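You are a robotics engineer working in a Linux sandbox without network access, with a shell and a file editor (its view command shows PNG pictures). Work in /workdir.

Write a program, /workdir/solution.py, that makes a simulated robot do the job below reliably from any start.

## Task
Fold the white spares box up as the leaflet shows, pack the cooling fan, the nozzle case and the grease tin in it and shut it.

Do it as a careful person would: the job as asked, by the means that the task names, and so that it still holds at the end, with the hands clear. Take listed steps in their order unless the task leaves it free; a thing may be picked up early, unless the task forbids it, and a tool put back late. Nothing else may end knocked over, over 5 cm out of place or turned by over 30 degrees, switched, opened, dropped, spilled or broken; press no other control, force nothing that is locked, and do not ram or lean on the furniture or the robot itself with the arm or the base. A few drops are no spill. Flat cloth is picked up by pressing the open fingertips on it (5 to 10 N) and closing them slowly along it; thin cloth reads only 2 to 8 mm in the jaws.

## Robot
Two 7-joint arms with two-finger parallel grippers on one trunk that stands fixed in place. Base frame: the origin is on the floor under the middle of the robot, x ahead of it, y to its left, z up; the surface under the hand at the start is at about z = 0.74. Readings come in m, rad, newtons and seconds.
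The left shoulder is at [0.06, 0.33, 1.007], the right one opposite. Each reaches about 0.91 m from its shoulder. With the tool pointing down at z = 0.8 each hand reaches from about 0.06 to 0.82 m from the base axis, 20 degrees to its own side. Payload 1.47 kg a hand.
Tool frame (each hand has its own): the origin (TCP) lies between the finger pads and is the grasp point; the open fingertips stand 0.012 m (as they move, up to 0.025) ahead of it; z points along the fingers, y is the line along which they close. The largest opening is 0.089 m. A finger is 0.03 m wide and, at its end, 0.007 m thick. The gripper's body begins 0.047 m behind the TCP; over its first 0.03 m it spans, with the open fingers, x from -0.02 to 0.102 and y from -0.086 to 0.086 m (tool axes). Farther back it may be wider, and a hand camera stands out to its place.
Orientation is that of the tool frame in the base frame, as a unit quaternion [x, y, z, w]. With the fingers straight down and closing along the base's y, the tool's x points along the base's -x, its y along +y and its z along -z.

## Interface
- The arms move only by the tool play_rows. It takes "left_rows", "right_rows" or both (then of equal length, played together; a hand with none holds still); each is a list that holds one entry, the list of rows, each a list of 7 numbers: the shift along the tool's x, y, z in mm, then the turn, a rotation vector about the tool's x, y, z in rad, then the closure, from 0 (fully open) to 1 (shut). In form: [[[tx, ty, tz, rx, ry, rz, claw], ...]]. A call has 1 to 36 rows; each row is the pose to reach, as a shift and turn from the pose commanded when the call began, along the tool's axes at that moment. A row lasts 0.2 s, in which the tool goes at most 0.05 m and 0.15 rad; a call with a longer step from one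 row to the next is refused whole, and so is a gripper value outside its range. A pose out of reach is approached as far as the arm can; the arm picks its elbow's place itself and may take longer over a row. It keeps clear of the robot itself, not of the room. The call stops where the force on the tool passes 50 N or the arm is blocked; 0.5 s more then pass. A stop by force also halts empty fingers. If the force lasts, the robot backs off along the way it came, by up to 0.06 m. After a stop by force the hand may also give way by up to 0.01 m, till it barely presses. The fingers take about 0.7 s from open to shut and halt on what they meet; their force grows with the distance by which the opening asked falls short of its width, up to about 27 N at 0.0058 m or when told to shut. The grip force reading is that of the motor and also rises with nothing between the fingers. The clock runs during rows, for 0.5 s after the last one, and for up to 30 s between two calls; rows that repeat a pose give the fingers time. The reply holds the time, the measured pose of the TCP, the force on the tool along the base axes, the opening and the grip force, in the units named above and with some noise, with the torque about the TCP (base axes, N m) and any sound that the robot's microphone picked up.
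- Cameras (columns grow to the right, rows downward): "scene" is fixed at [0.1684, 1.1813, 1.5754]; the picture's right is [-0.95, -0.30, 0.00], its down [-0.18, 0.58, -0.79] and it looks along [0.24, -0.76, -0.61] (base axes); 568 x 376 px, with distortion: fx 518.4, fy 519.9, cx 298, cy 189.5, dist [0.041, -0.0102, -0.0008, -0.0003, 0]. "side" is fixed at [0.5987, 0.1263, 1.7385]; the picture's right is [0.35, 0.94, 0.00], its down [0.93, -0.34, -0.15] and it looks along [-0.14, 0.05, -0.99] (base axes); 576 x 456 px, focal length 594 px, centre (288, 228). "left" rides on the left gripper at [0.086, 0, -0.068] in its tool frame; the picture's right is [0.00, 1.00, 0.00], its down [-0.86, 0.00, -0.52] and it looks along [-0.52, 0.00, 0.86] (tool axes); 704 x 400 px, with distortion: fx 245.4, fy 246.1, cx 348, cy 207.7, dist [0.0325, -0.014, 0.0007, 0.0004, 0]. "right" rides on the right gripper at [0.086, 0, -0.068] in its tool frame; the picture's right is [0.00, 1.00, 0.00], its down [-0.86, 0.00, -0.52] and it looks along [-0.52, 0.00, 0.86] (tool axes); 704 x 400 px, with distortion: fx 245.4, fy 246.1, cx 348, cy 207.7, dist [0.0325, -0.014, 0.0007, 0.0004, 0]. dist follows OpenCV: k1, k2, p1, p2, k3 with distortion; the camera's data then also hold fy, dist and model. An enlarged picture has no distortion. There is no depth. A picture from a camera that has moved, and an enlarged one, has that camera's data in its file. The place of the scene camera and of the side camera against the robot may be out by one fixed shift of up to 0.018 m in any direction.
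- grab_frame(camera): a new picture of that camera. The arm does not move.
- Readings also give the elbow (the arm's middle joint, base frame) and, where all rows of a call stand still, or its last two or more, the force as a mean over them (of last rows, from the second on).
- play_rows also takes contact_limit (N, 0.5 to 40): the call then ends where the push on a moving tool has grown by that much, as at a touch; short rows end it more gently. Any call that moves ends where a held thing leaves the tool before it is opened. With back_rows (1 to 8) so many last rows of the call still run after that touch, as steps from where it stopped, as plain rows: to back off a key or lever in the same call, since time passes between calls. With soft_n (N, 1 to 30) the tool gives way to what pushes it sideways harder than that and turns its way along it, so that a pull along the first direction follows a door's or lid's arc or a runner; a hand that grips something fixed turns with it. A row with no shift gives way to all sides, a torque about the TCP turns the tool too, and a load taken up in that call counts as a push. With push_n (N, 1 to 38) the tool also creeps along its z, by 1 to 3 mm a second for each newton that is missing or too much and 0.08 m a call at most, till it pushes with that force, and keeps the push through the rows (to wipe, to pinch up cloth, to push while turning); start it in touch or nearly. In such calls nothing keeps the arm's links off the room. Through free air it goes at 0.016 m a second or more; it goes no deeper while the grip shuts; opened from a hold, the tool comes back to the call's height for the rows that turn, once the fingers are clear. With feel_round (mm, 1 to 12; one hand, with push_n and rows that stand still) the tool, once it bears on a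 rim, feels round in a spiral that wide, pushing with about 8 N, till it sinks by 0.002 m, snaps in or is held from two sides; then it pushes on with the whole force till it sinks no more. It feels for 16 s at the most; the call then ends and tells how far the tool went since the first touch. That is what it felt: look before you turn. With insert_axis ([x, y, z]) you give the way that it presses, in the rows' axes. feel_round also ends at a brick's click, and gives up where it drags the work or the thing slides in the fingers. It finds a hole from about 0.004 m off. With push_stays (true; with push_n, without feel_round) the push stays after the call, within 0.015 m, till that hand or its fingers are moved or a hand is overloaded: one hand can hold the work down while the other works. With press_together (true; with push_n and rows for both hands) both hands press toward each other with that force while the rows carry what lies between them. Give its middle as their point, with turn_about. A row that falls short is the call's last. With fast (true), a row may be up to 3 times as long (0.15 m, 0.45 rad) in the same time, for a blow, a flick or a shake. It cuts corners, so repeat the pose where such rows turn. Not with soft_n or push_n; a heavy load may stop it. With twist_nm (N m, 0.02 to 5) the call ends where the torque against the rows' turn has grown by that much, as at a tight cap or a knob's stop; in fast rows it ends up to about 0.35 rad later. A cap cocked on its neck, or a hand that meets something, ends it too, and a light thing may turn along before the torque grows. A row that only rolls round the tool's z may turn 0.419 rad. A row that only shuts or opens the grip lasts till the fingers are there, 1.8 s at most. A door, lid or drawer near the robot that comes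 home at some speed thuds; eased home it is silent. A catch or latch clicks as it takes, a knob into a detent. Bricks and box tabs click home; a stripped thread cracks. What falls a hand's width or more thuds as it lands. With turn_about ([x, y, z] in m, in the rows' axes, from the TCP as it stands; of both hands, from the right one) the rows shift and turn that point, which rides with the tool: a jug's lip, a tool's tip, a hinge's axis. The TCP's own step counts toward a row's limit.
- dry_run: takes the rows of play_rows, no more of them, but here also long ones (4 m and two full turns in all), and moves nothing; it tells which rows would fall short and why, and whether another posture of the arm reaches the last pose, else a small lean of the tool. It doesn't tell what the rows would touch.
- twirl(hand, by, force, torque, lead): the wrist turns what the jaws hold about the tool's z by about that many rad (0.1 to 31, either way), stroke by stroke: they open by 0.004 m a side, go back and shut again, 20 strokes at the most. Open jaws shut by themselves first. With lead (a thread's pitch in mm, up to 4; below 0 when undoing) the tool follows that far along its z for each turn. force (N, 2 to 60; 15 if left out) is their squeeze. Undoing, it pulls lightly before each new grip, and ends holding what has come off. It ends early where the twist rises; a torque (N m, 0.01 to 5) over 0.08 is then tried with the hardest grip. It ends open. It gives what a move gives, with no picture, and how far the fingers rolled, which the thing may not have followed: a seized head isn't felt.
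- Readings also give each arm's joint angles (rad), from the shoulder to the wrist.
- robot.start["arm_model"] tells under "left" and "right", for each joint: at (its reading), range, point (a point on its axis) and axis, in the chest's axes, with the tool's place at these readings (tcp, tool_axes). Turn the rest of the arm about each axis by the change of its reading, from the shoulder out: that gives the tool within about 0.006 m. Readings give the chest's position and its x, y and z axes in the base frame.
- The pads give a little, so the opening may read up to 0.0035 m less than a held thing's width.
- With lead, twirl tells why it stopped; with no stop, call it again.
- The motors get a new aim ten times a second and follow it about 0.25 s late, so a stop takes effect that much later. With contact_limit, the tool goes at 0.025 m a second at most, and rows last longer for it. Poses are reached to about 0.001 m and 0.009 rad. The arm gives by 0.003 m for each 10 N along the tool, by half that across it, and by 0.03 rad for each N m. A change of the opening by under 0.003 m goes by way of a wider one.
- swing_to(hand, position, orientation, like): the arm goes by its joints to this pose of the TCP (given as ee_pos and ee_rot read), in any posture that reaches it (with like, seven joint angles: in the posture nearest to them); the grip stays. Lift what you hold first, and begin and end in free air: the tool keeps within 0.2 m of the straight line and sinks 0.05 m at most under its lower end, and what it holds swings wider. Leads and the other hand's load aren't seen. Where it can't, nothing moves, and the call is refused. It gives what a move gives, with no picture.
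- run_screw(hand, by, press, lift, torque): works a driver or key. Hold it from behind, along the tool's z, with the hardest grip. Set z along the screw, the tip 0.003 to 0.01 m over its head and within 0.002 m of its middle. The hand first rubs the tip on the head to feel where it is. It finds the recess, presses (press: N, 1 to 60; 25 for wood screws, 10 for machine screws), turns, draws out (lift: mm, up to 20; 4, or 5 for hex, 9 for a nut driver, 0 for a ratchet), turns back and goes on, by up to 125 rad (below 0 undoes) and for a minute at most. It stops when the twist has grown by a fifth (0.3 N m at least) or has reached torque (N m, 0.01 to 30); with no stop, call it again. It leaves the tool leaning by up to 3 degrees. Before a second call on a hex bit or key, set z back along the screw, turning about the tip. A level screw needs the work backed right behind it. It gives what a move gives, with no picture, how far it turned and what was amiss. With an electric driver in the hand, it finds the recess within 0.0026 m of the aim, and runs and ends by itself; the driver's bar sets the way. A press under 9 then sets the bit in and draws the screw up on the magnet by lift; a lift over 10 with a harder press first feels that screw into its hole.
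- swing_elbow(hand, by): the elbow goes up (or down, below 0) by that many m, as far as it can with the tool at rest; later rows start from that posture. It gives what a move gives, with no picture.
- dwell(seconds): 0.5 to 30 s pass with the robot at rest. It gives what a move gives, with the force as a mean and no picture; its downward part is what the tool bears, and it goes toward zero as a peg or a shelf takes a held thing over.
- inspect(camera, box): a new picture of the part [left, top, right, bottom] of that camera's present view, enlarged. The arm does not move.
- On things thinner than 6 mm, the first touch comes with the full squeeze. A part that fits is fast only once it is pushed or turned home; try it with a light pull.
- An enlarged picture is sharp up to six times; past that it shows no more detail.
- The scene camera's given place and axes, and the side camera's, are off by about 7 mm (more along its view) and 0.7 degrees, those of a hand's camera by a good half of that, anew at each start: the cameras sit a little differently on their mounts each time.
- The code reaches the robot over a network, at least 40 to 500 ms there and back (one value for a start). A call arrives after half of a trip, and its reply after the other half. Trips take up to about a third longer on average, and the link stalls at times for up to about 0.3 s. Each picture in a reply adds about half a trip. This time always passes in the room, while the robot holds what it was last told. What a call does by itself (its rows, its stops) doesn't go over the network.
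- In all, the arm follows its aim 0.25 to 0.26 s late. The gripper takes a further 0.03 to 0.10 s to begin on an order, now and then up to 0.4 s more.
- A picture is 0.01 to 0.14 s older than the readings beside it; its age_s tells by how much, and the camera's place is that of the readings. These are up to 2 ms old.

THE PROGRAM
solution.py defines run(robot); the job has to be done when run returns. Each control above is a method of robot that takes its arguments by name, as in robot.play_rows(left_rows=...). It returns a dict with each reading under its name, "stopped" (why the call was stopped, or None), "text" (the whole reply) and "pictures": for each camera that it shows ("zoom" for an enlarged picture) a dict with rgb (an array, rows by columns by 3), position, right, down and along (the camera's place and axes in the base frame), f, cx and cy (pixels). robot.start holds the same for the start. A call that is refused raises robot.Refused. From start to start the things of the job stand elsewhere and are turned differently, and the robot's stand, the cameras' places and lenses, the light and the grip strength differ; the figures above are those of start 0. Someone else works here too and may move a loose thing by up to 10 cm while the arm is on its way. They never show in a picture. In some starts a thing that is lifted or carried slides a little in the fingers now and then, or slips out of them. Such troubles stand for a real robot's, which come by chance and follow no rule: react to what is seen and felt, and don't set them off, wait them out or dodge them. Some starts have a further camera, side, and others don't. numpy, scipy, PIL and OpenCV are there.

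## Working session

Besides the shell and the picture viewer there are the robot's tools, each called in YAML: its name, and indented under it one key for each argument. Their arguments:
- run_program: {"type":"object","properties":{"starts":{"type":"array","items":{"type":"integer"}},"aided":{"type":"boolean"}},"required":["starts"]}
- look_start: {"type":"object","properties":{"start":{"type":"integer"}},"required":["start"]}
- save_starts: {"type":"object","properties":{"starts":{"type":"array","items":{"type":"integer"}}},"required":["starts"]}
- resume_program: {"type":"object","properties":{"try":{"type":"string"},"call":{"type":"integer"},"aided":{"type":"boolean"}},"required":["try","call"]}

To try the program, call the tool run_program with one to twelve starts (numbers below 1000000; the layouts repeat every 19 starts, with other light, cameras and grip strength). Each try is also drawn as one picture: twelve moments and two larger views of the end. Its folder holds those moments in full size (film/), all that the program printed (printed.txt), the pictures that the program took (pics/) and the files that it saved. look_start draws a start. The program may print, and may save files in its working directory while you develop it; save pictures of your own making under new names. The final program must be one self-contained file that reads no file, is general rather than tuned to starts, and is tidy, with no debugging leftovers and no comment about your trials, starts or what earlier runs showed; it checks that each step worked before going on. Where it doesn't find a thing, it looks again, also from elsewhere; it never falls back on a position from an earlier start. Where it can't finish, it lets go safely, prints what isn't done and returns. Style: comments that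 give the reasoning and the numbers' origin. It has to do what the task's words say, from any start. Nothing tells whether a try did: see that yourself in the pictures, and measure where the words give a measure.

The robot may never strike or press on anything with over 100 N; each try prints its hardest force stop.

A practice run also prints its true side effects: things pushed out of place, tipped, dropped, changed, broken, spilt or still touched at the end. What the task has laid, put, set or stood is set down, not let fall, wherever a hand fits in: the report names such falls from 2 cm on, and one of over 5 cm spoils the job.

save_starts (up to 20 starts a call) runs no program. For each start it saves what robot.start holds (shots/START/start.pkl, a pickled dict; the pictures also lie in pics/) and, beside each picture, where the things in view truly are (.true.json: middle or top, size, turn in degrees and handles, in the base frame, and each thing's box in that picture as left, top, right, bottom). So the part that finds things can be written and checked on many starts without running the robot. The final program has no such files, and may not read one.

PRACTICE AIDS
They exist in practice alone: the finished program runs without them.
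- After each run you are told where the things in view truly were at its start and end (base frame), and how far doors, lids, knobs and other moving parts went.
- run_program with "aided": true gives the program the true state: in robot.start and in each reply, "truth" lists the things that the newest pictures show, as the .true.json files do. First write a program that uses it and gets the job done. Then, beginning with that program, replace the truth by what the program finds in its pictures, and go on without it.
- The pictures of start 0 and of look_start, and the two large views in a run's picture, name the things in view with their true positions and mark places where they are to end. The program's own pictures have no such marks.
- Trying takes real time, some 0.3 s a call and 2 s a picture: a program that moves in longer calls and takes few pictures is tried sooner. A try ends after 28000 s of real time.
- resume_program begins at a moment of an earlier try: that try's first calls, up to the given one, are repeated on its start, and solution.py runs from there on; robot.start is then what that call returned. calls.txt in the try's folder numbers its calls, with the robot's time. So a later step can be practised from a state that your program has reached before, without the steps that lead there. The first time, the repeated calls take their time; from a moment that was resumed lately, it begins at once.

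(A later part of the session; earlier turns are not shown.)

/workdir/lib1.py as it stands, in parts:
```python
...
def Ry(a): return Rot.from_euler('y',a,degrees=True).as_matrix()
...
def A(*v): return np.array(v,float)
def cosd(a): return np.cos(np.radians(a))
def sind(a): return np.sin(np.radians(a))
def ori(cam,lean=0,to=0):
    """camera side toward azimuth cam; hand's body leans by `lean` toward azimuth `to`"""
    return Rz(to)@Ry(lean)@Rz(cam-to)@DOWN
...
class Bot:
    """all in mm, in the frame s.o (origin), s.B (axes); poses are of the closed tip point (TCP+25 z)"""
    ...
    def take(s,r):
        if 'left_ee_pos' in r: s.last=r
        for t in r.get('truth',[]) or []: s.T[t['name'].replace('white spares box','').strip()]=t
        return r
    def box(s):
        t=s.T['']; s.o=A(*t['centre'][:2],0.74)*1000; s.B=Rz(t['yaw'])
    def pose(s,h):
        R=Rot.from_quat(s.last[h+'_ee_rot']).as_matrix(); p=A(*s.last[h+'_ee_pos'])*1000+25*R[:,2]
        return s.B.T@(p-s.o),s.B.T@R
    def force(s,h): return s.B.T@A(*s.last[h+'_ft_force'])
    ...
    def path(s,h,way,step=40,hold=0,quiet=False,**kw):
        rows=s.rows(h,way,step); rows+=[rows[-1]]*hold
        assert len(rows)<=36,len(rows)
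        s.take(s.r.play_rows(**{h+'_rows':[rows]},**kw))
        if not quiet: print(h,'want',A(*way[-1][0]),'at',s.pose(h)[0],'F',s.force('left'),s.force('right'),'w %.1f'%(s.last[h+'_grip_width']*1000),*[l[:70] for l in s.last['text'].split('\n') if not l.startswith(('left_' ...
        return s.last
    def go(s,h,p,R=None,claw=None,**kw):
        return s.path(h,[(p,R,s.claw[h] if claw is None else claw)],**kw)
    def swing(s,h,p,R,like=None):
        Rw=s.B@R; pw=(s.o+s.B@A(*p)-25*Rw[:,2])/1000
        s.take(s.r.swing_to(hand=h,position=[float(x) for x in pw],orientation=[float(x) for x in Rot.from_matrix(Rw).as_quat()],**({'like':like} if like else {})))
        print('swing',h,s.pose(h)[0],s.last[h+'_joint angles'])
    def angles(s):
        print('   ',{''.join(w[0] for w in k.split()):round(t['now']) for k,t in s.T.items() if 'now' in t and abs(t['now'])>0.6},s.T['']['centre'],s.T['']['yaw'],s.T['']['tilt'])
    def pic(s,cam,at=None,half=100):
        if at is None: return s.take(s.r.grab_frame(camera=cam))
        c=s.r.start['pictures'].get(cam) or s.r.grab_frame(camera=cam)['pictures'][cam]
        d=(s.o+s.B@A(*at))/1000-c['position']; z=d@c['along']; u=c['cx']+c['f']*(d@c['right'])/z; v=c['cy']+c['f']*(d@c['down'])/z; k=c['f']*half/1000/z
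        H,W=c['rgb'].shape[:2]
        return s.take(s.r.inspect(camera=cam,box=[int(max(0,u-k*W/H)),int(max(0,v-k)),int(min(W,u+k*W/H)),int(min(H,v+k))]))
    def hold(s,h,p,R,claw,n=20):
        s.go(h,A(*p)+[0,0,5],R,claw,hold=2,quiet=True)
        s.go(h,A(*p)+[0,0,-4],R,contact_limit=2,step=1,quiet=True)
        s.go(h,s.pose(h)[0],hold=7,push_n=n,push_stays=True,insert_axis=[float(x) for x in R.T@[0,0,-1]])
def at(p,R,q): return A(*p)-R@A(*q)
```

run_program:
  starts: [14]
  aided: true

```text
start 14: the program ran to its end; ended at 38 s after 20 calls; force stops 0; side effects: spares box is still touched; picture: runs/010_start14/film.png
truly, at the start (base frame, m): white spares box middle [0.462, 0.122, 0.741], turned -5.0 degrees; cooling fan middle [0.276, -0.07, 0.75], turned -130.0 degrees; white spares box inside top [0.462, 0.124, 0.743], turned -5.0 degrees; nozzle case middle [0.501, -0.156, 0.75], turned 60.0 degrees; grease tin middle [0.358, -0.155, 0.75], turned 0.0 degrees; white spares box back wall middle [0.471, 0.228, 0.741], turned to -0.0 degrees (shut 90.0, open 0.0); white spares box right back ear middle [0.587, 0.218, 0.741], turned to 0.0 degrees (shut 90.0, open 0.0); white spares box lid middle [0.48, 0.329, 0.741], turned to 0.0 degrees (shut 90.0, open 0.0); white spares box right side middle [0.578, 0.112, 0.741], turned to 0.0 degrees (shut 90.0, open 0.0); white spares box left back ear middle [0.356, 0.237, 0.741], turned to 0.0 degrees (shut 90.0, open 0.0); white spares box right lid wing middle [0.586, 0.323, 0.741], turned to 0.0 degrees (shut 90.0, open 0.0); white spares box left side middle [0.346, 0.132, 0.741], turned to 0.0 degrees (shut 90.0, open 0.0); leaflet middle [0.737, 0.273, 0.873], turned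 -99.0 degrees; white spares box left lid wing middle [0.375, 0.341, 0.741], turned to 0.0 degrees (shut 90.0, open 0.0); white spares box front wall middle [0.453, 0.016, 0.741], turned to -0.0 degrees (shut 90.0, open 0.0); white spares box lid flap middle [0.488, 0.425, 0.741], turned to 0.0 degrees (shut 90.0, open 0.0)
truly, at the end (base frame, m): white spares box middle [0.462, 0.122, 0.741], turned -5.0 degrees; cooling fan middle [0.276, -0.07, 0.75], turned -130.0 degrees; white spares box inside top [0.463, 0.124, 0.743], turned -5.0 degrees; nozzle case middle [0.501, -0.156, 0.75], turned 60.0 degrees; grease tin middle [0.358, -0.155, 0.75], turned 0.0 degrees; white spares box left side middle [0.347, 0.132, 0.742], turned to 0.1 degrees (shut 90.0, open 0.0); white spares box back wall middle [0.472, 0.228, 0.741], turned to 0.1 degrees (shut 90.0, open 0.0); white spares box left front ear middle [0.338, 0.025, 0.742], turned to -0.0 degrees (shut 90.0, open 0.0); white spares box front wall middle [0.453, 0.016, 0.742], turned to -0.0 degrees (shut 90.0, open 0.0); white spares box right side middle [0.578, 0.112, 0.742], turned to 0.1 degrees (shut 90.0, open 0.0); white spares box right back ear middle [0.587, 0.217, 0.742], turned to 0.1 degrees (shut 90.0, open 0.0); white spares box left back ear middle [0.356, 0.237, 0.742], turned to 0.1 degrees (shut 90.0, open 0.0); white spares box wall top middle [0.451, -0.012, 0.742], turned to -0.0 degrees (shut 90.0, open 0.0); white spares box inner wall middle [0.449, -0.039, 0.742], turned to -0.0 degrees (shut 90.0, open 0.0); white spares box lid middle [0.48, 0.328, 0.742], turned to -0.1 degrees (shut 90.0, open 0.0); white spares box right front ear middle [0.569, 0.005, 0.742], turned to -0.0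 degrees (shut 90.0, open 0.0)
truly, parts that move: white spares box back wall turns from 90 (shut) to 0 (open) degrees: -0 at the start, -0 to 0.1 on the way, 0.1 at the end; white spares box right back ear turns from 90 (shut) to 0 (open) degrees: 0 at the start, 0 to 0.1 on the way, 0.1 at the end; white spares box lid turns from 90 (shut) to 0 (open) degrees: 0 at the start, -0.1 to 0 on the way, -0.1 at the end; white spares box right side turns from 90 (shut) to 0 (open) degrees: 0 at the start, 0 to 0.1 on the way, 0.1 at the end; white spares box left back ear turns from 90 (shut) to 0 (open) degrees: 0 at the start, 0 to 0.1 on the way, 0.1 at the end; white spares box right lid wing turns from 90 (shut) to 0 (open) degrees: 0 at the start, 0 to 0 on the way, -0 at the end; white spares box left side turns from 90 (shut) to 0 (open) degrees: 0 at the start, 0 to 0.1 on the way, 0.1 at the end; white spares box left lid wing turns from 90 (shut) to 0 (open) degrees: 0 at the start, 0 to 0 on the way, 0 at the end
swing left [  0.   40.5 150.1] [1.646, -0.588, -1.466, 2.379, 0.035, 0.77, -1.499]
left want [ 0.7 32.6  1.2] at [ 1.1 32.2  0.4] F [-5.3  1.8 25.2] [-0.2 -0.1 -0.8] w 89.0
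swing right [-101.   -40.5  146.5] [2.309, 1.023, -1.618, 2.002, 0.953, 1.199, 2.028]
right want [-100.8  -40.     2.5] at [-100.7  -39.4    1.8] F [-4.6  2.5 24.4] [-0.5 -0.7 -0.3] w 88.8
right want [-100.8  -40.    -6.5] at [-101.3  -39.6   -2.2] F [-3.9  1.9 24.1] [0.5 0.5 0.4] w 88.8 stopped in row 7 (right hand): the force on the tool changed by as muc
[-147.5  -39.7    1.4]
right want [-89.3 -39.6  -2.2] at [-99.8 -39.9  -2. ] F [-4.8  1.5 23.9] [-0.3 -0.   0.4] w 88.8 stopped in row 6 (right hand): the force on the tool changed by as muc
right want [-99.1 -39.9  -2. ] at [-99.1 -39.9  -2.2] F [-3.8  2.  24.6] [-0.6  0.   2. ] w 88.8
[-145.3  -40.     1.4] [ 1.5 32.1  0.3]
right want [-98.4 -39.9  -2.2] at [-98.2 -39.6  -2.1] F [-3.5  1.9 24.9] [ 0.4 -1.1  0.9] w 88.8
[-144.5  -39.7    1.4] [ 1.4 32.1  0.3]
right want [-97.5 -39.6  -2.1] at [-97.7 -39.7  -1.9] F [-4.9  2.  24.4] [-0.5 -0.  -0.1] w 88.8
[-144.   -39.7    1.6] [ 1.4 32.1  0.3]
right want [-97.  -39.7  -1.9] at [-97.  -39.7  -1.8] F [-4.   3.  24.7] [ 0.8 -0.5 -0.7] w 88.8
[-143.3  -39.8    1.7] [ 1.5 32.1  0.3]
right want [-96.3 -39.7  -1.8] at [-96.1 -40.3  -2.3] F [-4.1  2.3 24.5] [-0.3  1.   1.8] w 88.8
[-142.3  -40.3    1.2] [ 1.5 32.1  0.3]
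right want [-95.4 -40.3  -2.3] at [-95.4 -40.1  -2.2] F [-4.4  1.8 24.1] [-0.1 -0.1 -0.3] w 88.8
[-141.6  -40.1    1.3] [ 1.5 32.1  0.3]
    {} [0.462, 0.122, 0.741] -5.0 0
right want [-95.4 -40.   -0.8] at [-95.9 -40.2  -0.9] F [-2.7  1.1 24. ] [ 0.9  0.1 -0.9] w 88.8
    {} [0.462, 0.122, 0.741] -5.0 0
right want [-95.3 -40.    0.6] at [-94.8 -39.9   0. ] F [-3.   1.2 24.4] [ 0.  -0.3 -1.1] w 88.8
    {} [0.462, 0.122, 0.741] -5.0 0
right want [-95.1 -40.    2. ] at [-95.  -40.2   3.1] F [-3.   1.3 23.5] [-0.7 -0.5 -1.2] w 88.8
    {} [0.462, 0.122, 0.741] -5.0 0
right want [-94.3 -40.    6.1] at [-93.7 -39.9   6.1] F [-4.   1.8 24.4] [-0.3  0.1  0.3] w 88.8
    {} [0.462, 0.122, 0.741] -5.0 0
right want [-88.8 -40.   17.6] at [-88.8 -39.7  17.3] F [-4.3  2.4 24.4] [ 0.5  1.  -0.8] w 88.8
    {} [0.462, 0.122, 0.741] -5.0 0
    {} [0.462, 0.122, 0.741] -5.0 0
```

```bash
cd /workdir; cat lib1.py > solution.py; cat >> solution.py <<'E'
def run(robot):
    b=Bot(robot); b.box()
    RL=ori(-90,35,90); RR=ori(-90,12,180)
    q=A(0,44.5*np.sign((RR.T@[-1,0,0])[1]),-13)
    e=lambda: b.pose('right')[0]+b.pose('right')[1]@q
    z=e()[2]+0.3
    b.go('right',at((-140,-40,z),RR,q),RR,step=1.5,hold=3)
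    for k in range(6):
        if b.force('right')[0]<-4: break
        b.go('right',b.pose('right')[0]+[1,0,0],hold=4); print(e(),b.pose('left')[0])
    b.angles()
    x0,_,z=e()
    def P(a): return at((x0+49.5*(1-cosd(a)),-40,z+max(0,49.5*sind(a)-a/6)),RR,q)
    for aa in ((1,2),(3,4),(5,6),(8,10,12),(16,20,25,30)):
        b.path('right',[(P(a),) for a in aa],hold=3); b.angles()
    b.pic('scene',(-100,0,20)); b.angles()
E
cat runs/010_start14/calls.txt | head -9
```

```text
1 1.9 s swing_to
2 3.7 s play_rows
3 5.6 s play_rows
4 7.8 s play_rows
5 13.6 s swing_to
6 15.4 s play_rows
7 17.4 s play_rows
8 19.2 s play_rows
9 20.8 s play_rows
```

resume_program:
  try: "010_start14"
  call: 7
  aided: true

```text
start 14: the program ran to its end; ended at 39 s after 14 calls; force stops 0; side effects: spares box is still touched; picture: runs/011_start14/film.png
truly, at the start (base frame, m): white spares box middle [0.462, 0.122, 0.741], turned -5.0 degrees; cooling fan middle [0.276, -0.07, 0.75], turned -130.0 degrees; white spares box inside top [0.462, 0.124, 0.743], turned -5.0 degrees; nozzle case middle [0.501, -0.156, 0.75], turned 60.0 degrees; grease tin middle [0.358, -0.155, 0.75], turned 0.0 degrees; white spares box back wall middle [0.471, 0.228, 0.741], turned to -0.0 degrees (shut 90.0, open 0.0); white spares box right back ear middle [0.587, 0.218, 0.741], turned to 0.0 degrees (shut 90.0, open 0.0); white spares box lid middle [0.48, 0.329, 0.741], turned to 0.0 degrees (shut 90.0, open 0.0); white spares box right side middle [0.578, 0.112, 0.741], turned to 0.0 degrees (shut 90.0, open 0.0); white spares box left back ear middle [0.356, 0.237, 0.741], turned to 0.0 degrees (shut 90.0, open 0.0); white spares box right lid wing middle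 [0.586, 0.323, 0.741], turned to 0.0 degrees (shut 90.0, open 0.0); white spares box left side middle [0.346, 0.132, 0.741], turned to 0.0 degrees (shut 90.0, open 0.0); leaflet middle [0.737, 0.273, 0.873], turned -99.0 degrees; white spares box left lid wing middle [0.375, 0.341, 0.741], turned to 0.0 degrees (shut 90.0, open 0.0); white spares box front wall middle [0.453, 0.016, 0.741], turned to -0.0 degrees (shut 90.0, open 0.0); white spares box lid flap middle [0.488, 0.425, 0.741], turned to 0.0 degrees (shut 90.0, open 0.0)
truly, at the end (base frame, m): white spares box middle [0.462, 0.122, 0.741], turned -5.0 degrees; cooling fan middle [0.276, -0.07, 0.75], turned -130.0 degrees; white spares box inside top [0.463, 0.124, 0.743], turned -5.0 degrees; nozzle case middle [0.501, -0.156, 0.75], turned 60.0 degrees; grease tin middle [0.358, -0.155, 0.75], turned 0.0 degrees; white spares box back wall middle [0.472, 0.228, 0.741], turned to 0.1 degrees (shut 90.0, open 0.0); white spares box left side middle [0.347, 0.132, 0.741], turned to 0.1 degrees (shut 90.0, open 0.0); white spares box left front ear middle [0.338, 0.025, 0.742], turned to -0.0 degrees (shut 90.0, open 0.0); white spares box front wall middle [0.453, 0.016, 0.742], turned to -0.0 degrees (shut 90.0, open 0.0); white spares box right side middle [0.578, 0.112, 0.742], turned to 0.1 degrees (shut 90.0, open 0.0); white spares box right back ear middle [0.587, 0.217, 0.742], turned to 0.1 degrees (shut 90.0, open 0.0); white spares box left back ear middle [0.356, 0.237, 0.742], turned to 0.1 degrees (shut 90.0, open 0.0); white spares box wall top middle [0.451, -0.012, 0.742], turned to -0.0 degrees (shut 90.0, open 0.0); white spares box inner wall middle [0.449, -0.039, 0.742], turned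 to -0.0 degrees (shut 90.0, open 0.0); white spares box lid middle [0.48, 0.328, 0.742], turned to -0.1 degrees (shut 90.0, open 0.0); white spares box right front ear middle [0.569, 0.005, 0.742], turned to -0.0 degrees (shut 90.0, open 0.0)
truly, parts that move: white spares box back wall turns from 90 (shut) to 0 (open) degrees: -0 at the start, -0 to 0.1 on the way, 0.1 at the end; white spares box right back ear turns from 90 (shut) to 0 (open) degrees: 0 at the start, 0 to 0.1 on the way, 0.1 at the end; white spares box lid turns from 90 (shut) to 0 (open) degrees: 0 at the start, -0.1 to 0 on the way, -0.1 at the end; white spares box right side turns from 90 (shut) to 0 (open) degrees: 0 at the start, 0 to 0.1 on the way, 0.1 at the end; white spares box left back ear turns from 90 (shut) to 0 (open) degrees: 0 at the start, 0 to 0.1 on the way, 0.1 at the end; white spares box right lid wing turns from 90 (shut) to 0 (open) degrees: 0 at the start, 0 to 0 on the way, -0 at the end; white spares box left side turns from 90 (shut) to 0 (open) degrees: 0 at the start, 0 to 0.1 on the way, 0.1 at the end; white spares box left lid wing turns from 90 (shut) to 0 (open) degrees: 0 at the start, 0 to 0 on the way, 0 at the end
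right want [-93.8 -40.   -1.9] at [-93.7 -40.   -1.6] F [-3.4  2.2 24.1] [ 0.9  0.5 -0.1] w 88.8
right want [-92.7 -40.   -1.6] at [-92.9 -39.5  -1.2] F [-4.9  2.  24.2] [-1.1  0.3  2.1] w 88.8
[-139.1  -39.3    2.4] [ 1.5 32.2  0.3]
right want [-91.9 -39.5  -1.2] at [-92.3 -40.   -0.8] F [-4.1  1.4 24.7] [-2.  -0.2  2.8] w 88.8
[-138.5  -39.8    2.9] [ 1.5 32.2  0.3]
right want [-91.3 -40.   -0.8] at [-91.1 -40.   -0.5] F [-4.4  2.3 23.5] [-2.3  0.2  5.1] w 88.8
[-137.3  -39.9    3.5] [ 1.6 32.2  0.3]
right want [-90.1 -40.   -0.5] at [-90.3 -40.2  -0.4] F [-4.3  1.7 24. ] [-3.6 -0.9  5.1] w 88.8
[-136.5  -40.     3.6] [ 1.6 32.2  0.3]
right want [-89.3 -40.2  -0.4] at [-89.2 -40.2  -0.5] F [-3.9  2.4 24.7] [-3.3 -0.3  4.3] w 88.8
[-135.4  -40.     3.5] [ 1.6 32.2  0.3]
right want [-88.2 -40.2  -0.5] at [-88.1 -40.2  -0.3] F [-3.1  1.9 23.4] [-2.9  0.4  4.5] w 88.8
[-134.3  -40.     3.7] [ 1.6 32.2  0.3]
    {} [0.462, 0.122, 0.741] -5.0 0
right want [-88.  -40.    1.6] at [-87.4 -40.3   0.5] F [-3.7  1.5 24.3] [ 0.1 -0.1  1.9] w 88.8
    {} [0.462, 0.122, 0.741] -5.0 0
right want [-88. -40.   3.] at [-87.9 -40.4   1.7] F [-3.6  1.4 23.1] [-0.7  0.2 -0.5] w 88.8
    {} [0.462, 0.122, 0.741] -5.0 0
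right want [-87.8 -40.    4.4] at [-88.  -39.4   5.2] F [-2.4  2.3 24.5] [-0.5 -0.7 -0.2] w 88.8
    {} [0.462, 0.122, 0.741] -5.0 0
right want [-87.  -40.    8.5] at [-86.9 -40.4   8.6] F [-2.9  2.1 23.6] [ 0.3  0.6 -0.4] w 88.8
    {} [0.462, 0.122, 0.741] -5.0 0
right want [-81.4 -40.   19.9] at [-80.9 -39.5  19.6] F [-3.4  1.6 24. ] [-0.1 -0.3 -0.2] w 88.8
    {} [0.462, 0.122, 0.741] -5.0 0
    {} [0.462, 0.122, 0.741] -5.0 0
```

```bash
cd /workdir; cat lib1.py > solution.py; cat >> solution.py <<'E'
def run(robot):
    b=Bot(robot); b.box()
    RL=ori(-90,35,90); RR=ori(-90,0,180)
    b.swing('left',(0,40,150),RL)
    b.hold('left',at((0,40,11),RL,(0,0,-13)),RL,0,25)
    b.swing('right',(-153,-30,100),RR)
    b.go('right',(-153,-30,5),RR,1,hold=2)
    b.go('right',(-153,-30,-3),RR,contact_limit=2,step=1)
    ax=[float(x) for x in RR.T@[1,0,0]]
    b.go('right',b.pose('right')[0],hold=8,push_n=5,insert_axis=ax)
    x0,y0,z=b.pose('right')[0]
    def P(a): return (x0+49.5*(1-cosd(a)),y0,z+49.5*sind(a))
    b.path('right',[(P(a),) for a in (1,2,4,6,9,12,16,20,25,30)],hold=2,push_n=5,insert_axis=ax); b.angles()
    b.pic('scene',(-100,0,20)); b.angles()
    b.go('right',b.pose('right')[0]+[-15,0,0],hold=2);b.angles()
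    b.take(robot.dwell(seconds=5)); b.angles()
    for a in (45,60,90,110,130,150):
        r=44
        def Q(a): return (-91.5-r*cosd(a)-6-1.5*sind(a),y0,max(3,1.5+r*sind(a)-1.5*cosd(a))) if a>=90 else (-91.5-49.5*cosd(a)-6-1.5*sind(a),y0,max(2,49.5*sind(a)-5))
        if a==45: b.go('right',(-160,y0,2),quiet=True)
        cur=b.T['left side']['now']
        b.path('right',[(Q(t),) for t in np.linspace(max(cur-10,8),a,8)],hold=3); b.angles()
        b.path('right',[(Q(t),) for t in np.linspace(a,max(a-70,5),8)],hold=3,quiet=True); b.angles()
    b.take(robot.dwell(seconds=20)); b.angles()
    b.pic('scene',(-100,0,20)); b.angles()
E
```

```text
(no output)
```

run_program:
  starts: [14]
  aided: true

```text
start 14: the program ran to its end; ended at 86 s after 27 calls; force stops 0; side effects: spares box is still touched; picture: runs/012_start14/film.png
truly, at the start (base frame, m): white spares box middle [0.462, 0.122, 0.741], turned -5.0 degrees; cooling fan middle [0.276, -0.07, 0.75], turned -130.0 degrees; white spares box inside top [0.462, 0.124, 0.743], turned -5.0 degrees; nozzle case middle [0.501, -0.156, 0.75], turned 60.0 degrees; grease tin middle [0.358, -0.155, 0.75], turned 0.0 degrees; white spares box back wall middle [0.471, 0.228, 0.741], turned to -0.0 degrees (shut 90.0, open 0.0); white spares box right back ear middle [0.587, 0.218, 0.741], turned to 0.0 degrees (shut 90.0, open 0.0); white spares box lid middle [0.48, 0.329, 0.741], turned to 0.0 degrees (shut 90.0, open 0.0); white spares box right side middle [0.578, 0.112, 0.741], turned to 0.0 degrees (shut 90.0, open 0.0); white spares box left back ear middle [0.356, 0.237, 0.741], turned to 0.0 degrees (shut 90.0, open 0.0); white spares box right lid wing middle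 [0.586, 0.323, 0.741], turned to 0.0 degrees (shut 90.0, open 0.0); white spares box left side middle [0.346, 0.132, 0.741], turned to 0.0 degrees (shut 90.0, open 0.0); leaflet middle [0.737, 0.273, 0.873], turned -99.0 degrees; white spares box left lid wing middle [0.375, 0.341, 0.741], turned to 0.0 degrees (shut 90.0, open 0.0); white spares box front wall middle [0.453, 0.016, 0.741], turned to -0.0 degrees (shut 90.0, open 0.0); white spares box lid flap middle [0.488, 0.425, 0.741], turned to 0.0 degrees (shut 90.0, open 0.0)
truly, at the end (base frame, m): white spares box middle [0.463, 0.122, 0.741], turned -5.0 degrees; cooling fan middle [0.276, -0.07, 0.75], turned -130.0 degrees; white spares box inside top [0.463, 0.123, 0.743], turned -5.0 degrees; nozzle case middle [0.501, -0.156, 0.75], turned 60.0 degrees; grease tin middle [0.358, -0.155, 0.75], turned 0.0 degrees; white spares box back wall middle [0.472, 0.228, 0.741], turned to 0.1 degrees (shut 90.0, open 0.0); white spares box left side middle [0.348, 0.131, 0.742], turned to 0.4 degrees (shut 90.0, open 0.0); white spares box left front ear middle [0.339, 0.024, 0.742], turned to -0.0 degrees (shut 90.0, open 0.0); white spares box right side middle [0.579, 0.112, 0.742], turned to 0.1 degrees (shut 90.0, open 0.0); white spares box right back ear middle [0.588, 0.217, 0.742], turned to 0.1 degrees (shut 90.0, open 0.0); white spares box left back ear middle [0.357, 0.237, 0.742], turned to 0.1 degrees (shut 90.0, open 0.0); white spares box front wall middle [0.454, 0.016, 0.742], turned to -0.0 degrees (shut 90.0, open 0.0); white spares box lid middle [0.481, 0.328, 0.742], turned to -0.1 degrees (shut 90.0, open 0.0); white spares box wall top middle [0.452, -0.012, 0.742], turned to -0.0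 degrees (shut 90.0, open 0.0); white spares box inner wall middle [0.45, -0.039, 0.742], turned to -0.0 degrees (shut 90.0, open 0.0); white spares box right front ear middle [0.57, 0.005, 0.742], turned to -0.0 degrees (shut 90.0, open 0.0)
truly, parts that move: white spares box back wall turns from 90 (shut) to 0 (open) degrees: -0 at the start, -0 to 0.1 on the way, 0.1 at the end; white spares box right back ear turns from 90 (shut) to 0 (open) degrees: 0 at the start, 0 to 0.1 on the way, 0.1 at the end; white spares box lid turns from 90 (shut) to 0 (open) degrees: 0 at the start, -0.1 to 0 on the way, -0.1 at the end; white spares box right side turns from 90 (shut) to 0 (open) degrees: 0 at the start, 0 to 0.1 on the way, 0.1 at the end; white spares box left back ear turns from 90 (shut) to 0 (open) degrees: 0 at the start, 0 to 0.1 on the way, 0.1 at the end; white spares box right lid wing turns from 90 (shut) to 0 (open) degrees: 0 at the start, 0 to 0 on the way, -0 at the end; white spares box left side turns from 90 (shut) to 0 (open) degrees: 0 at the start, 0 to 0.4 on the way, 0.4 at the end; white spares box left lid wing turns from 90 (shut) to 0 (open) degrees: 0 at the start, 0 to 0 on the way, 0 at the end
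swing left [ -0.2  40.2 149.5] [1.646, -0.586, -1.466, 2.381, 0.038, 0.764, -1.503]
left want [ 0.2 32.7  1.3] at [ 0.7 32.1  0.2] F [-5.6  1.7 25.1] [-0.2 -0.1 -0.8] w 89.0
swing right [-153.5  -30.6  100.2] [2.133, 0.532, -1.187, 2.039, 0.597, 0.979, 2.293]
right want [-153.  -30.    5.] at [-152.9  -29.     6. ] F [-4.3  2.3 25. ] [-0.1 -0.8  0.5] w 0.0
right want [-153.  -30.   -3.] at [-154.   -29.7   -0.7] F [-3.8  2.3 24.4] [-0.  -0.6 -0.2] w 0.0 stopped in row 8 (right hand): the force on the tool changed by as muc
right want [-154.   -29.7   -0.7] at [-145.9  -29.9   -0.5] F [-4.2  1.5 24.2] [-5.2 -0.8  1.5] w 0.0
right want [-139.3  -29.9   24.3] at [-126.6  -29.4   24.9] F [-3.5  1.4 23.9] [ 0.3  0.3 -1.1] w 0.0
    {} [0.463, 0.122, 0.741] -5.0 0
    {} [0.463, 0.122, 0.741] -5.0 0
right want [-141.6  -29.4   24.9] at [-142.1  -30.4   24.5] F [-3.3  0.  23.8] [ 0.3 -0.5  0. ] w 0.0
    {} [0.463, 0.122, 0.741] -5.0 0
    {} [0.463, 0.122, 0.741] -5.0 0
right want [-133.6  -29.9   30. ] at [-133.2  -29.    30. ] F [-3.2  1.  24.4] [ 0.3 -1.   0.8] w 0.0
    {} [0.463, 0.122, 0.741] -5.0 0
    {} [0.463, 0.122, 0.741] -5.0 0
right want [-123.5  -29.9   37.9] at [-124.1  -30.6   38.3] F [-3.1  1.5 26. ] [-0.1  0.2  1.8] w 0.0
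    {} [0.463, 0.122, 0.741] -5.0 0
    {} [0.463, 0.122, 0.741] -5.0 0
right want [-99.  -29.9  45.5] at [-99.4 -30.3  45.4] F [-2.4  2.1 26.8] [ 0.1 -0.2  0.3] w 0.0
    {} [0.463, 0.122, 0.741] -5.0 0
    {} [0.463, 0.122, 0.741] -5.0 0
right want [-83.9 -29.9  43.4] at [-84.3 -29.5  42.5] F [-2.6  0.6 26.3] [-0.1  0.3 -0.2] w 0.0
    {} [0.463, 0.122, 0.741] -5.0 0
    {} [0.463, 0.122, 0.741] -5.0 0
right want [-70.4 -29.9  36.2] at [-70.3 -30.7  36.2] F [-2.8  1.  25.9] [-0.2 -0.   0.6] w 0.0
    {} [0.463, 0.122, 0.741] -5.0 0
    {} [0.463, 0.122, 0.741] -5.0 0
right want [-60.1 -29.9  24.8] at [-59.7 -30.1  24.3] F [-2.   0.1 23.2] [-0.2 -0.8  0. ] w 0.0
    {} [0.463, 0.122, 0.741] -5.0 0
    {} [0.463, 0.122, 0.741] -5.0 0
    {} [0.463, 0.122, 0.741] -5.0 0
    {} [0.463, 0.122, 0.741] -5.0 0
```

```bash
cd /workdir; cat lib1.py > solution.py; cat >> solution.py <<'E'
def run(robot):
    b=Bot(robot); b.box()
    RL=ori(-90,35,90); RR=ori(-90,0,180)
    ax=[float(x) for x in RR.T@[1,0,0]]
    x0,y0,z=b.pose('right')[0]
    def P(a): return (x0+49.5*(1-cosd(a)),y0,z+49.5*sind(a))
    b.path('right',[(P(a),) for a in [0]*9+[1,2,4,6,9,12,16,20,25,30]],hold=2,push_n=5,insert_axis=ax); b.angles()
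    b.pic('scene',(-100,0,20)); b.angles()
    if b.T['left side']['now']<10: return
    b.go('right',b.pose('right')[0]+[-15,0,0],hold=2);b.angles()
    b.take(robot.dwell(seconds=5)); b.angles()
    for a in (45,60,90,110,130,150):
        r=44
        def Q(a): return (-91.5-r*cosd(a)-6-1.5*sind(a),y0,max(3,1.5+r*sind(a)-1.5*cosd(a))) if a>=90 else (-91.5-49.5*cosd(a)-6-1.5*sind(a),y0,max(2,49.5*sind(a)-5))
        if a==45: b.go('right',(-160,y0,2),quiet=True)
        cur=b.T['left side']['now']
        b.path('right',[(Q(t),) for t in np.linspace(max(cur-10,8),a,8)],hold=3); b.angles()
        b.path('right',[(Q(t),) for t in np.linspace(a,max(a-70,5),8)],hold=3,quiet=True); b.angles()
    b.take(robot.dwell(seconds=20)); b.angles()
    b.pic('scene',(-100,0,20)); b.angles()
E
```

```text
(no output)
```

resume_program:
  try: "012_start14"
  call: 7
  aided: true

```text
start 14: the program ran to its end; ended at 23 s after 3 calls; force stops 0; side effects: spares box is still touched; picture: runs/013_start14/film.png
truly, at the start (base frame, m): white spares box middle [0.462, 0.122, 0.741], turned -5.0 degrees; cooling fan middle [0.276, -0.07, 0.75], turned -130.0 degrees; white spares box inside top [0.462, 0.124, 0.743], turned -5.0 degrees; nozzle case middle [0.501, -0.156, 0.75], turned 60.0 degrees; grease tin middle [0.358, -0.155, 0.75], turned 0.0 degrees; white spares box back wall middle [0.471, 0.228, 0.741], turned to -0.0 degrees (shut 90.0, open 0.0); white spares box right back ear middle [0.587, 0.218, 0.741], turned to 0.0 degrees (shut 90.0, open 0.0); white spares box lid middle [0.48, 0.329, 0.741], turned to 0.0 degrees (shut 90.0, open 0.0); white spares box right side middle [0.578, 0.112, 0.741], turned to 0.0 degrees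 (shut 90.0, open 0.0); white spares box left back ear middle [0.356, 0.237, 0.741], turned to 0.0 degrees (shut 90.0, open 0.0); white spares box right lid wing middle [0.586, 0.323, 0.741], turned to 0.0 degrees (shut 90.0, open 0.0); white spares box left side middle [0.346, 0.132, 0.741], turned to 0.0 degrees (shut 90.0, open 0.0); leaflet middle [0.737, 0.273, 0.873], turned -99.0 degrees; white spares box left lid wing middle [0.375, 0.341, 0.741], turned to 0.0 degrees (shut 90.0, open 0.0); white spares box front wall middle [0.453, 0.016, 0.741], turned to -0.0 degrees (shut 90.0, open 0.0); white spares box lid flap middle [0.488, 0.425, 0.741], turned to 0.0 degrees (shut 90.0, open 0.0)
truly, at the end (base frame, m): white spares box middle [0.463, 0.122, 0.741], turned -5.0 degrees; cooling fan middle [0.276, -0.07, 0.75], turned -130.0 degrees; white spares box inside top [0.463, 0.124, 0.743], turned -5.0 degrees; nozzle case middle [0.501, -0.156, 0.75], turned 60.0 degrees; grease tin middle [0.358, -0.155, 0.75], turned 0.0 degrees; white spares box left side middle [0.347, 0.132, 0.742], turned to 0.2 degrees (shut 90.0, open 0.0); white spares box back wall middle [0.472, 0.228, 0.741], turned to 0.1 degrees (shut 90.0, open 0.0); white spares box left front ear middle [0.338, 0.025, 0.742], turned to -0.0 degrees (shut 90.0, open 0.0); white spares box right side middle [0.579, 0.112, 0.742], turned to 0.1 degrees (shut 90.0, open 0.0); white spares box right back ear middle [0.587, 0.218, 0.742], turned to 0.1 degrees (shut 90.0, open 0.0); white spares box left back ear middle [0.356, 0.237, 0.742], turned to 0.1 degrees (shut 90.0, open 0.0); white spares box front wall middle [0.454, 0.016, 0.742], turned to -0.0 degrees (shut 90.0, open 0.0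); white spares box lid middle [0.48, 0.329, 0.742], turned to -0.1 degrees (shut 90.0, open 0.0); white spares box wall top middle [0.452, -0.012, 0.742], turned to -0.0 degrees (shut 90.0, open 0.0); white spares box inner wall middle [0.449, -0.039, 0.742], turned to -0.0 degrees (shut 90.0, open 0.0); white spares box right front ear middle [0.57, 0.005, 0.742], turned to -0.0 degrees (shut 90.0, open 0.0)
truly, parts that move: white spares box back wall turns from 90 (shut) to 0 (open) degrees: -0 at the start, -0 to 0.1 on the way, 0.1 at the end; white spares box right back ear turns from 90 (shut) to 0 (open) degrees: 0 at the start, 0 to 0.1 on the way, 0.1 at the end; white spares box lid turns from 90 (shut) to 0 (open) degrees: 0 at the start, -0.1 to 0 on the way, -0.1 at the end; white spares box right side turns from 90 (shut) to 0 (open) degrees: 0 at the start, 0 to 0.1 on the way, 0.1 at the end; white spares box left back ear turns from 90 (shut) to 0 (open) degrees: 0 at the start, 0 to 0.1 on the way, 0.1 at the end; white spares box right lid wing turns from 90 (shut) to 0 (open) degrees: 0 at the start, 0 to 0 on the way, -0 at the end; white spares box left side turns from 90 (shut) to 0 (open) degrees: 0 at the start, 0 to 0.2 on the way, 0.2 at the end; white spares box left lid wing turns from 90 (shut) to 0 (open) degrees: 0 at the start, 0 to 0 on the way, 0 at the end
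right want [-147.2  -29.8   24.1] at [-126.8  -29.7   24.1] F [-3.4  0.7 24. ] [0.3 0.5 0. ] w 0.1
    {} [0.463, 0.122, 0.741] -5.0 0
    {} [0.463, 0.122, 0.741] -5.0 0
```

```bash
cd /workdir; cat lib1.py > solution.py; cat >> solution.py <<'E'
def run(robot):
    b=Bot(robot); b.box()
    dn=lambda R:[float(x) for x in R.T@[0,0,-1]]
    # support function on the card floor
    b.swing('right',(0,-20,100),ori(90,0,-90))
    for claw,name,ls in ((1,'abouty',(0,5,15,30,45)),(1,'aboutx',(10,25,40))):
        for l in ls:
            R=ori(90,l,-90) if name=='abouty' else ori(0,l,-90)
            b.go('right',(0,-20,30),R,claw,quiet=True)
            b.go('right',(0,-20,6+(16 if name=='abouty' else 7)*sind(l)),R,claw,quiet=True,hold=1)
            b.go('right',b.pose('right')[0],hold=8,push_n=3,insert_axis=dn(R),quiet=True)
            print(name,l,b.pose('right')[0][2].round(2),b.force('right'),Rot.from_matrix(R.T@b.pose('right')[1]).as_rotvec(degrees=True))
            b.go('right',(0,-20,30),R,claw,quiet=True)
    RL=ori(-90,35,90); RR=Ry(-4)@ori(90,30,-90)
    b.go('right',(-100,-40,60),RR,0)
    b.swing('left',(0,40,150),RL)
    b.hold('left',at((0,40,11),RL,(0,0,-13)),RL,0,25)
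    q=A(0,44.5*np.sign((RR.T@[-1,0,0])[1]),-13)
    e=lambda: b.pose('right')[0]+b.pose('right')[1]@q
    b.go('right',at((-147,-40,12),RR,q),RR,0,hold=2)
    b.go('right',at((-147,-40,0),RR,q),RR,contact_limit=2,step=1); print(e())
    ax=[float(x) for x in RR.T@[1,0,0]]
    x0,y0,z=b.pose('right')[0]
    def P(a): return (x0+49.5*(1-cosd(a)),y0,z+49.5*sind(a))
    b.path('right',[(P(a),) for a in [0]*9+[1,2,4,6,9,12,16,20,25,30]],hold=2,push_n=5,insert_axis=ax); b.angles(); print(e())
    b.pic('scene',(-100,0,20)); b.angles()
E
```

```text
(no output)
```

run_program:
  starts: [14]
  aided: true

```text
start 14: the program crashed; ended at 0 s after 1 calls; force stops 0; side effects: none; picture: runs/014_start14/film.png
truly, at the start (base frame, m): white spares box middle [0.462, 0.122, 0.741], turned -5.0 degrees; cooling fan middle [0.276, -0.07, 0.75], turned -130.0 degrees; white spares box inside top [0.462, 0.124, 0.743], turned -5.0 degrees; nozzle case middle [0.501, -0.156, 0.75], turned 60.0 degrees; grease tin middle [0.358, -0.155, 0.75], turned 0.0 degrees; white spares box back wall middle [0.471, 0.228, 0.741], turned to -0.0 degrees (shut 90.0, open 0.0); white spares box right back ear middle [0.587, 0.218, 0.741], turned to 0.0 degrees (shut 90.0, open 0.0); white spares box lid middle [0.48, 0.329, 0.741], turned to 0.0 degrees (shut 90.0, open 0.0); white spares box right side middle [0.578, 0.112, 0.741], turned to 0.0 degrees (shut 90.0, open 0.0); white spares box left back ear middle [0.356, 0.237, 0.741], turned to 0.0 degrees (shut 90.0, open 0.0); white spares box right lid wing middle [0.586, 0.323, 0.741], turned to 0.0 degrees (shut 90.0, open 0.0); white spares box left side middle [0.346, 0.132, 0.741], turned to 0.0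 degrees (shut 90.0, open 0.0); leaflet middle [0.737, 0.273, 0.873], turned -99.0 degrees; white spares box left lid wing middle [0.375, 0.341, 0.741], turned to 0.0 degrees (shut 90.0, open 0.0); white spares box front wall middle [0.453, 0.016, 0.741], turned to -0.0 degrees (shut 90.0, open 0.0); white spares box lid flap middle [0.488, 0.425, 0.741], turned to 0.0 degrees (shut 90.0, open 0.0)
truly, at the end (base frame, m): white spares box middle [0.462, 0.122, 0.741], turned -5.0 degrees; cooling fan middle [0.276, -0.07, 0.75], turned -130.0 degrees; white spares box inside top [0.462, 0.124, 0.743], turned -5.0 degrees; nozzle case middle [0.501, -0.156, 0.75], turned 60.0 degrees; grease tin middle [0.358, -0.155, 0.75], turned 0.0 degrees; white spares box back wall middle [0.471, 0.228, 0.741], turned to -0.0 degrees (shut 90.0, open 0.0); white spares box right back ear middle [0.587, 0.218, 0.741], turned to 0.0 degrees (shut 90.0, open 0.0); white spares box lid middle [0.48, 0.329, 0.741], turned to 0.0 degrees (shut 90.0, open 0.0); white spares box right side middle [0.578, 0.112, 0.741], turned to 0.0 degrees (shut 90.0, open 0.0); white spares box left back ear middle [0.356, 0.237, 0.741], turned to 0.0 degrees (shut 90.0, open 0.0); white spares box right lid wing middle [0.586, 0.323, 0.741], turned to 0.0 degrees (shut 90.0, open 0.0); white spares box left side middle [0.346, 0.132, 0.741], turned to 0.0 degrees (shut 90.0, open 0.0); leaflet middle [0.737, 0.273, 0.873], turned -99.0 degrees; white spares box left lid wing middle [0.375, 0.341, 0.741], turned to 0.0 degrees (shut 90.0, open 0.0); white spares box front wall middle [0.453, 0.016, 0.741], turned to -0.0 degrees (shut 90.0, open 0.0); white spares box lid flap middle [0.488, 0.425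, 0.741], turned to 0.0 degrees (shut 90.0, open 0.0)
truly, parts that move: white spares box back wall turns from 90 (shut) to 0 (open) degrees: -0 at the start, -0 to -0 on the way, -0 at the end; white spares box right back ear turns from 90 (shut) to 0 (open) degrees: 0 at the start, 0 to 0 on the way, 0 at the end; white spares box lid turns from 90 (shut) to 0 (open) degrees: 0 at the start, 0 to 0 on the way, 0 at the end; white spares box right side turns from 90 (shut) to 0 (open) degrees: 0 at the start, 0 to 0 on the way, 0 at the end; white spares box left back ear turns from 90 (shut) to 0 (open) degrees: 0 at the start, 0 to 0 on the way, 0 at the end; white spares box right lid wing turns from 90 (shut) to 0 (open) degrees: 0 at the start, 0 to 0 on the way, 0 at the end; white spares box left side turns from 90 (shut) to 0 (open) degrees: 0 at the start, 0 to 0 on the way, 0 at the end; white spares box left lid wing turns from 90 (shut) to 0 (open) degrees: 0 at the start, 0 to 0 on the way, 0 at the end
Traceback (most recent call last):
  File "solution.py", line 78, in run
    b.swing('right',(0,-20,100),ori(90,0,-90))
    ~~~~~~~^^^^^^^^^^^^^^^^^^^^^^^^^^^^^^^^^^^
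  File "solution.py", line 59, in swing
    s.take(s.r.swing_to(hand=h,position=[float(x) for x in pw],orientation=[float(x) for x in Rot.from_matrix(Rw).as_quat()],**({'like':like} if like else {})))
           ~~~~~~~~~~~~^^^^^^^^^^^^^^^^^^^^^^^^^^^^^^^^^^^^^^^^^^^^^^^^^^^^^^^^^^^^^^^^^^^^^^^^^^^^^^^^^^^^^^^^^^^^^^^^^^^^^^^^^^^^^^^^^^^^^^^^^^^^^^^^^^^^^^^^
Refused: it found no way there; nothing moved
```

```bash
cd /workdir; sed -i "s/    b.swing('right',(0,-20,100),ori(90,0,-90))/    b.swing('left',(0,200,200),ori(-90,35,90)); b.swing('right',(0,-20,100),ori(90,0,-90))/" solution.py
```

```text
(no output)
```

run_program:
  starts: [14]
  aided: true

```text
start 14: the program ran to its end; ended at 70 s after 43 calls; force stops 0; side effects: spares box is still touched; picture: runs/015_start14/film.png
truly, at the start (base frame, m): white spares box middle [0.462, 0.122, 0.741], turned -5.0 degrees; cooling fan middle [0.276, -0.07, 0.75], turned -130.0 degrees; white spares box inside top [0.462, 0.124, 0.743], turned -5.0 degrees; nozzle case middle [0.501, -0.156, 0.75], turned 60.0 degrees; grease tin middle [0.358, -0.155, 0.75], turned 0.0 degrees; white spares box back wall middle [0.471, 0.228, 0.741], turned to -0.0 degrees (shut 90.0, open 0.0); white spares box right back ear middle [0.587, 0.218, 0.741], turned to 0.0 degrees (shut 90.0, open 0.0); white spares box lid middle [0.48, 0.329, 0.741], turned to 0.0 degrees (shut 90.0, open 0.0); white spares box right side middle [0.578, 0.112, 0.741], turned to 0.0 degrees (shut 90.0, open 0.0); white spares box left back ear middle [0.356, 0.237, 0.741], turned to 0.0 degrees (shut 90.0, open 0.0); white spares box right lid wing middle [0.586, 0.323, 0.741], turned to 0.0 degrees (shut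 90.0, open 0.0); white spares box left side middle [0.346, 0.132, 0.741], turned to 0.0 degrees (shut 90.0, open 0.0); leaflet middle [0.737, 0.273, 0.873], turned -99.0 degrees; white spares box left lid wing middle [0.375, 0.341, 0.741], turned to 0.0 degrees (shut 90.0, open 0.0); white spares box front wall middle [0.453, 0.016, 0.741], turned to -0.0 degrees (shut 90.0, open 0.0); white spares box lid flap middle [0.488, 0.425, 0.741], turned to 0.0 degrees (shut 90.0, open 0.0)
truly, at the end (base frame, m): white spares box middle [0.464, 0.123, 0.741], turned -5.0 degrees; cooling fan middle [0.276, -0.07, 0.75], turned -130.0 degrees; white spares box inside top [0.464, 0.124, 0.743], turned -5.0 degrees; nozzle case middle [0.501, -0.156, 0.75], turned 60.0 degrees; grease tin middle [0.358, -0.155, 0.75], turned 0.0 degrees; white spares box back wall middle [0.472, 0.229, 0.741], turned to 0.1 degrees (shut 90.0, open 0.0); white spares box left side middle [0.348, 0.132, 0.742], turned to 0.3 degrees (shut 90.0, open 0.0); white spares box left front ear middle [0.339, 0.025, 0.742], turned to -0.0 degrees (shut 90.0, open 0.0); white spares box front wall middle [0.455, 0.017, 0.742], turned to -0.0 degrees (shut 90.0, open 0.0); white spares box right side middle [0.579, 0.113, 0.742], turned to 0.1 degrees (shut 90.0, open 0.0); white spares box wall top middle [0.453, -0.011, 0.742], turned to -0.0 degrees (shut 90.0, open 0.0); white spares box right back ear middle [0.588, 0.219, 0.742], turned to 0.1 degrees (shut 90.0, open 0.0); white spares box left back ear middle [0.357, 0.238, 0.742], turned to 0.1 degrees (shut 90.0, open 0.0); white spares box inner wall middle [0.45, -0.038, 0.742], turned to -0.0 degrees (shut 90.0, open 0.0); white spares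 box lid middle [0.481, 0.329, 0.742], turned to -0.1 degrees (shut 90.0, open 0.0); white spares box right front ear middle [0.57, 0.006, 0.742], turned to -0.0 degrees (shut 90.0, open 0.0)
truly, parts that move: white spares box back wall turns from 90 (shut) to 0 (open) degrees: -0 at the start, -0 to 0.1 on the way, 0.1 at the end; white spares box right back ear turns from 90 (shut) to 0 (open) degrees: 0 at the start, 0 to 0.1 on the way, 0.1 at the end; white spares box lid turns from 90 (shut) to 0 (open) degrees: 0 at the start, -0.1 to 0 on the way, -0.1 at the end; white spares box right side turns from 90 (shut) to 0 (open) degrees: 0 at the start, 0 to 0.1 on the way, 0.1 at the end; white spares box left back ear turns from 90 (shut) to 0 (open) degrees: 0 at the start, 0 to 0.1 on the way, 0.1 at the end; white spares box right lid wing turns from 90 (shut) to 0 (open) degrees: 0 at the start, 0 to 0 on the way, 0 at the end; white spares box left side turns from 90 (shut) to 0 (open) degrees: 0 at the start, 0 to 0.3 on the way, 0.3 at the end; white spares box left lid wing turns from 90 (shut) to 0 (open) degrees: 0 at the start, 0 to 0 on the way, 0 at the end
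swing left [ -0.4 199.8 200. ] [1.356, -0.614, -1.464, 2.154, -0.007, 1.159, -1.709]
swing right [  0.3 -19.4 100.1] [1.148, 0.534, -0.393, 1.658, 0.23, 0.998, -0.806]
abouty 0 2.3 [-0.7 -2.1  2.2] [-0.4 -0.1 -0.2]
abouty 5 3.4 [-0.4 -0.7  2.8] [-0.   0.1  0.3]
abouty 15 6.19 [-0.6 -1.5  2.6] [-0.2  0.3  0.2]
abouty 30 9.73 [-0.8 -0.5  3. ] [0.1 0.4 0.2]
abouty 45 12.92 [-1.3 -0.4  4.9] [-0.   0.3  0. ]
aboutx 10 2.41 [-1.8 -0.7  3.4] [ 0.3 -0.1 -0. ]
aboutx 25 3.92 [-1.2 -0.2  3.5] [ 0.4 -0.   0.2]
aboutx 40 5.16 [-1.1 -1.5  4.7] [ 0.  -0.1 -0.2]
right want [-100.  -40.   60.] at [-99.6 -39.9  59.4] F [-0.5 -0.4 -0.4] [-1.  -0.4 -0.2] w 88.5
swing left [ -0.3  39.8 149.5] [1.639, -0.515, -1.461, 2.374, 0.136, 0.778, -1.574]
left want [ 0.9 33.1  1.1] at [ 1.4 32.7  0.3] F [-5.9  2.7 24.1] [0.6 0.2 0. ] w 89.1
right want [-101.8  -33.5    3.9] at [-101.7  -33.8    3.9] F [-5.5  2.9 25. ] [0.5 0.5 0. ] w 88.5
right want [-101.8  -33.5   -8.1] at [-102.3  -33.3   -0. ] F [-5.5  1.9 24.5] [ 0.7 -0.5 -0.3] w 88.5 stopped in row 6 (right hand): the force on the tool changed by as muc
[-147.5  -39.9    8.1]
right want [-95.7 -33.3  24.7] at [-74.6 -33.4  24.4] F [-2.5  0.7 24. ] [-0.1  0.9 -0.3] w 88.5
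    {} [0.464, 0.123, 0.741] -5.0 0
[-119.9  -39.7   32.4]
    {} [0.464, 0.123, 0.741] -5.0 0
```

```bash
cd /workdir; tail -4 runs/015_start14/calls.txt; cat lib1.py > solution.py; cat >> solution.py <<'E'
def run(robot):
    b=Bot(robot); b.box()
    RL=ori(-90,35,90); RR=Ry(-4)@ori(90,30,-90)
    q=A(0,44.5*np.sign((RR.T@[-1,0,0])[1]),-13)
    e=lambda: b.pose('right')[0]+b.pose('right')[1]@q
    def rel(d,**kw):
        b.go('right',b.pose('right')[0]+d,quiet=True,hold=3,**kw); print(A(*d),e(),b.force('right'),b.T['left side']['now'],b.T['']['centre'],b.last['right_grip_width'])
    rel([6,0,0],step=1.5)
    for k in range(8):
        rel([0.8,0,0])
        if b.force('right')[0]<-5: break
    for k in range(12): rel([0.2,0,0.7])
    b.pic('right')
E
```

```text
40 62.6 s play_rows
41 64.5 s play_rows
42 69.4 s play_rows
43 69.5 s inspect
```

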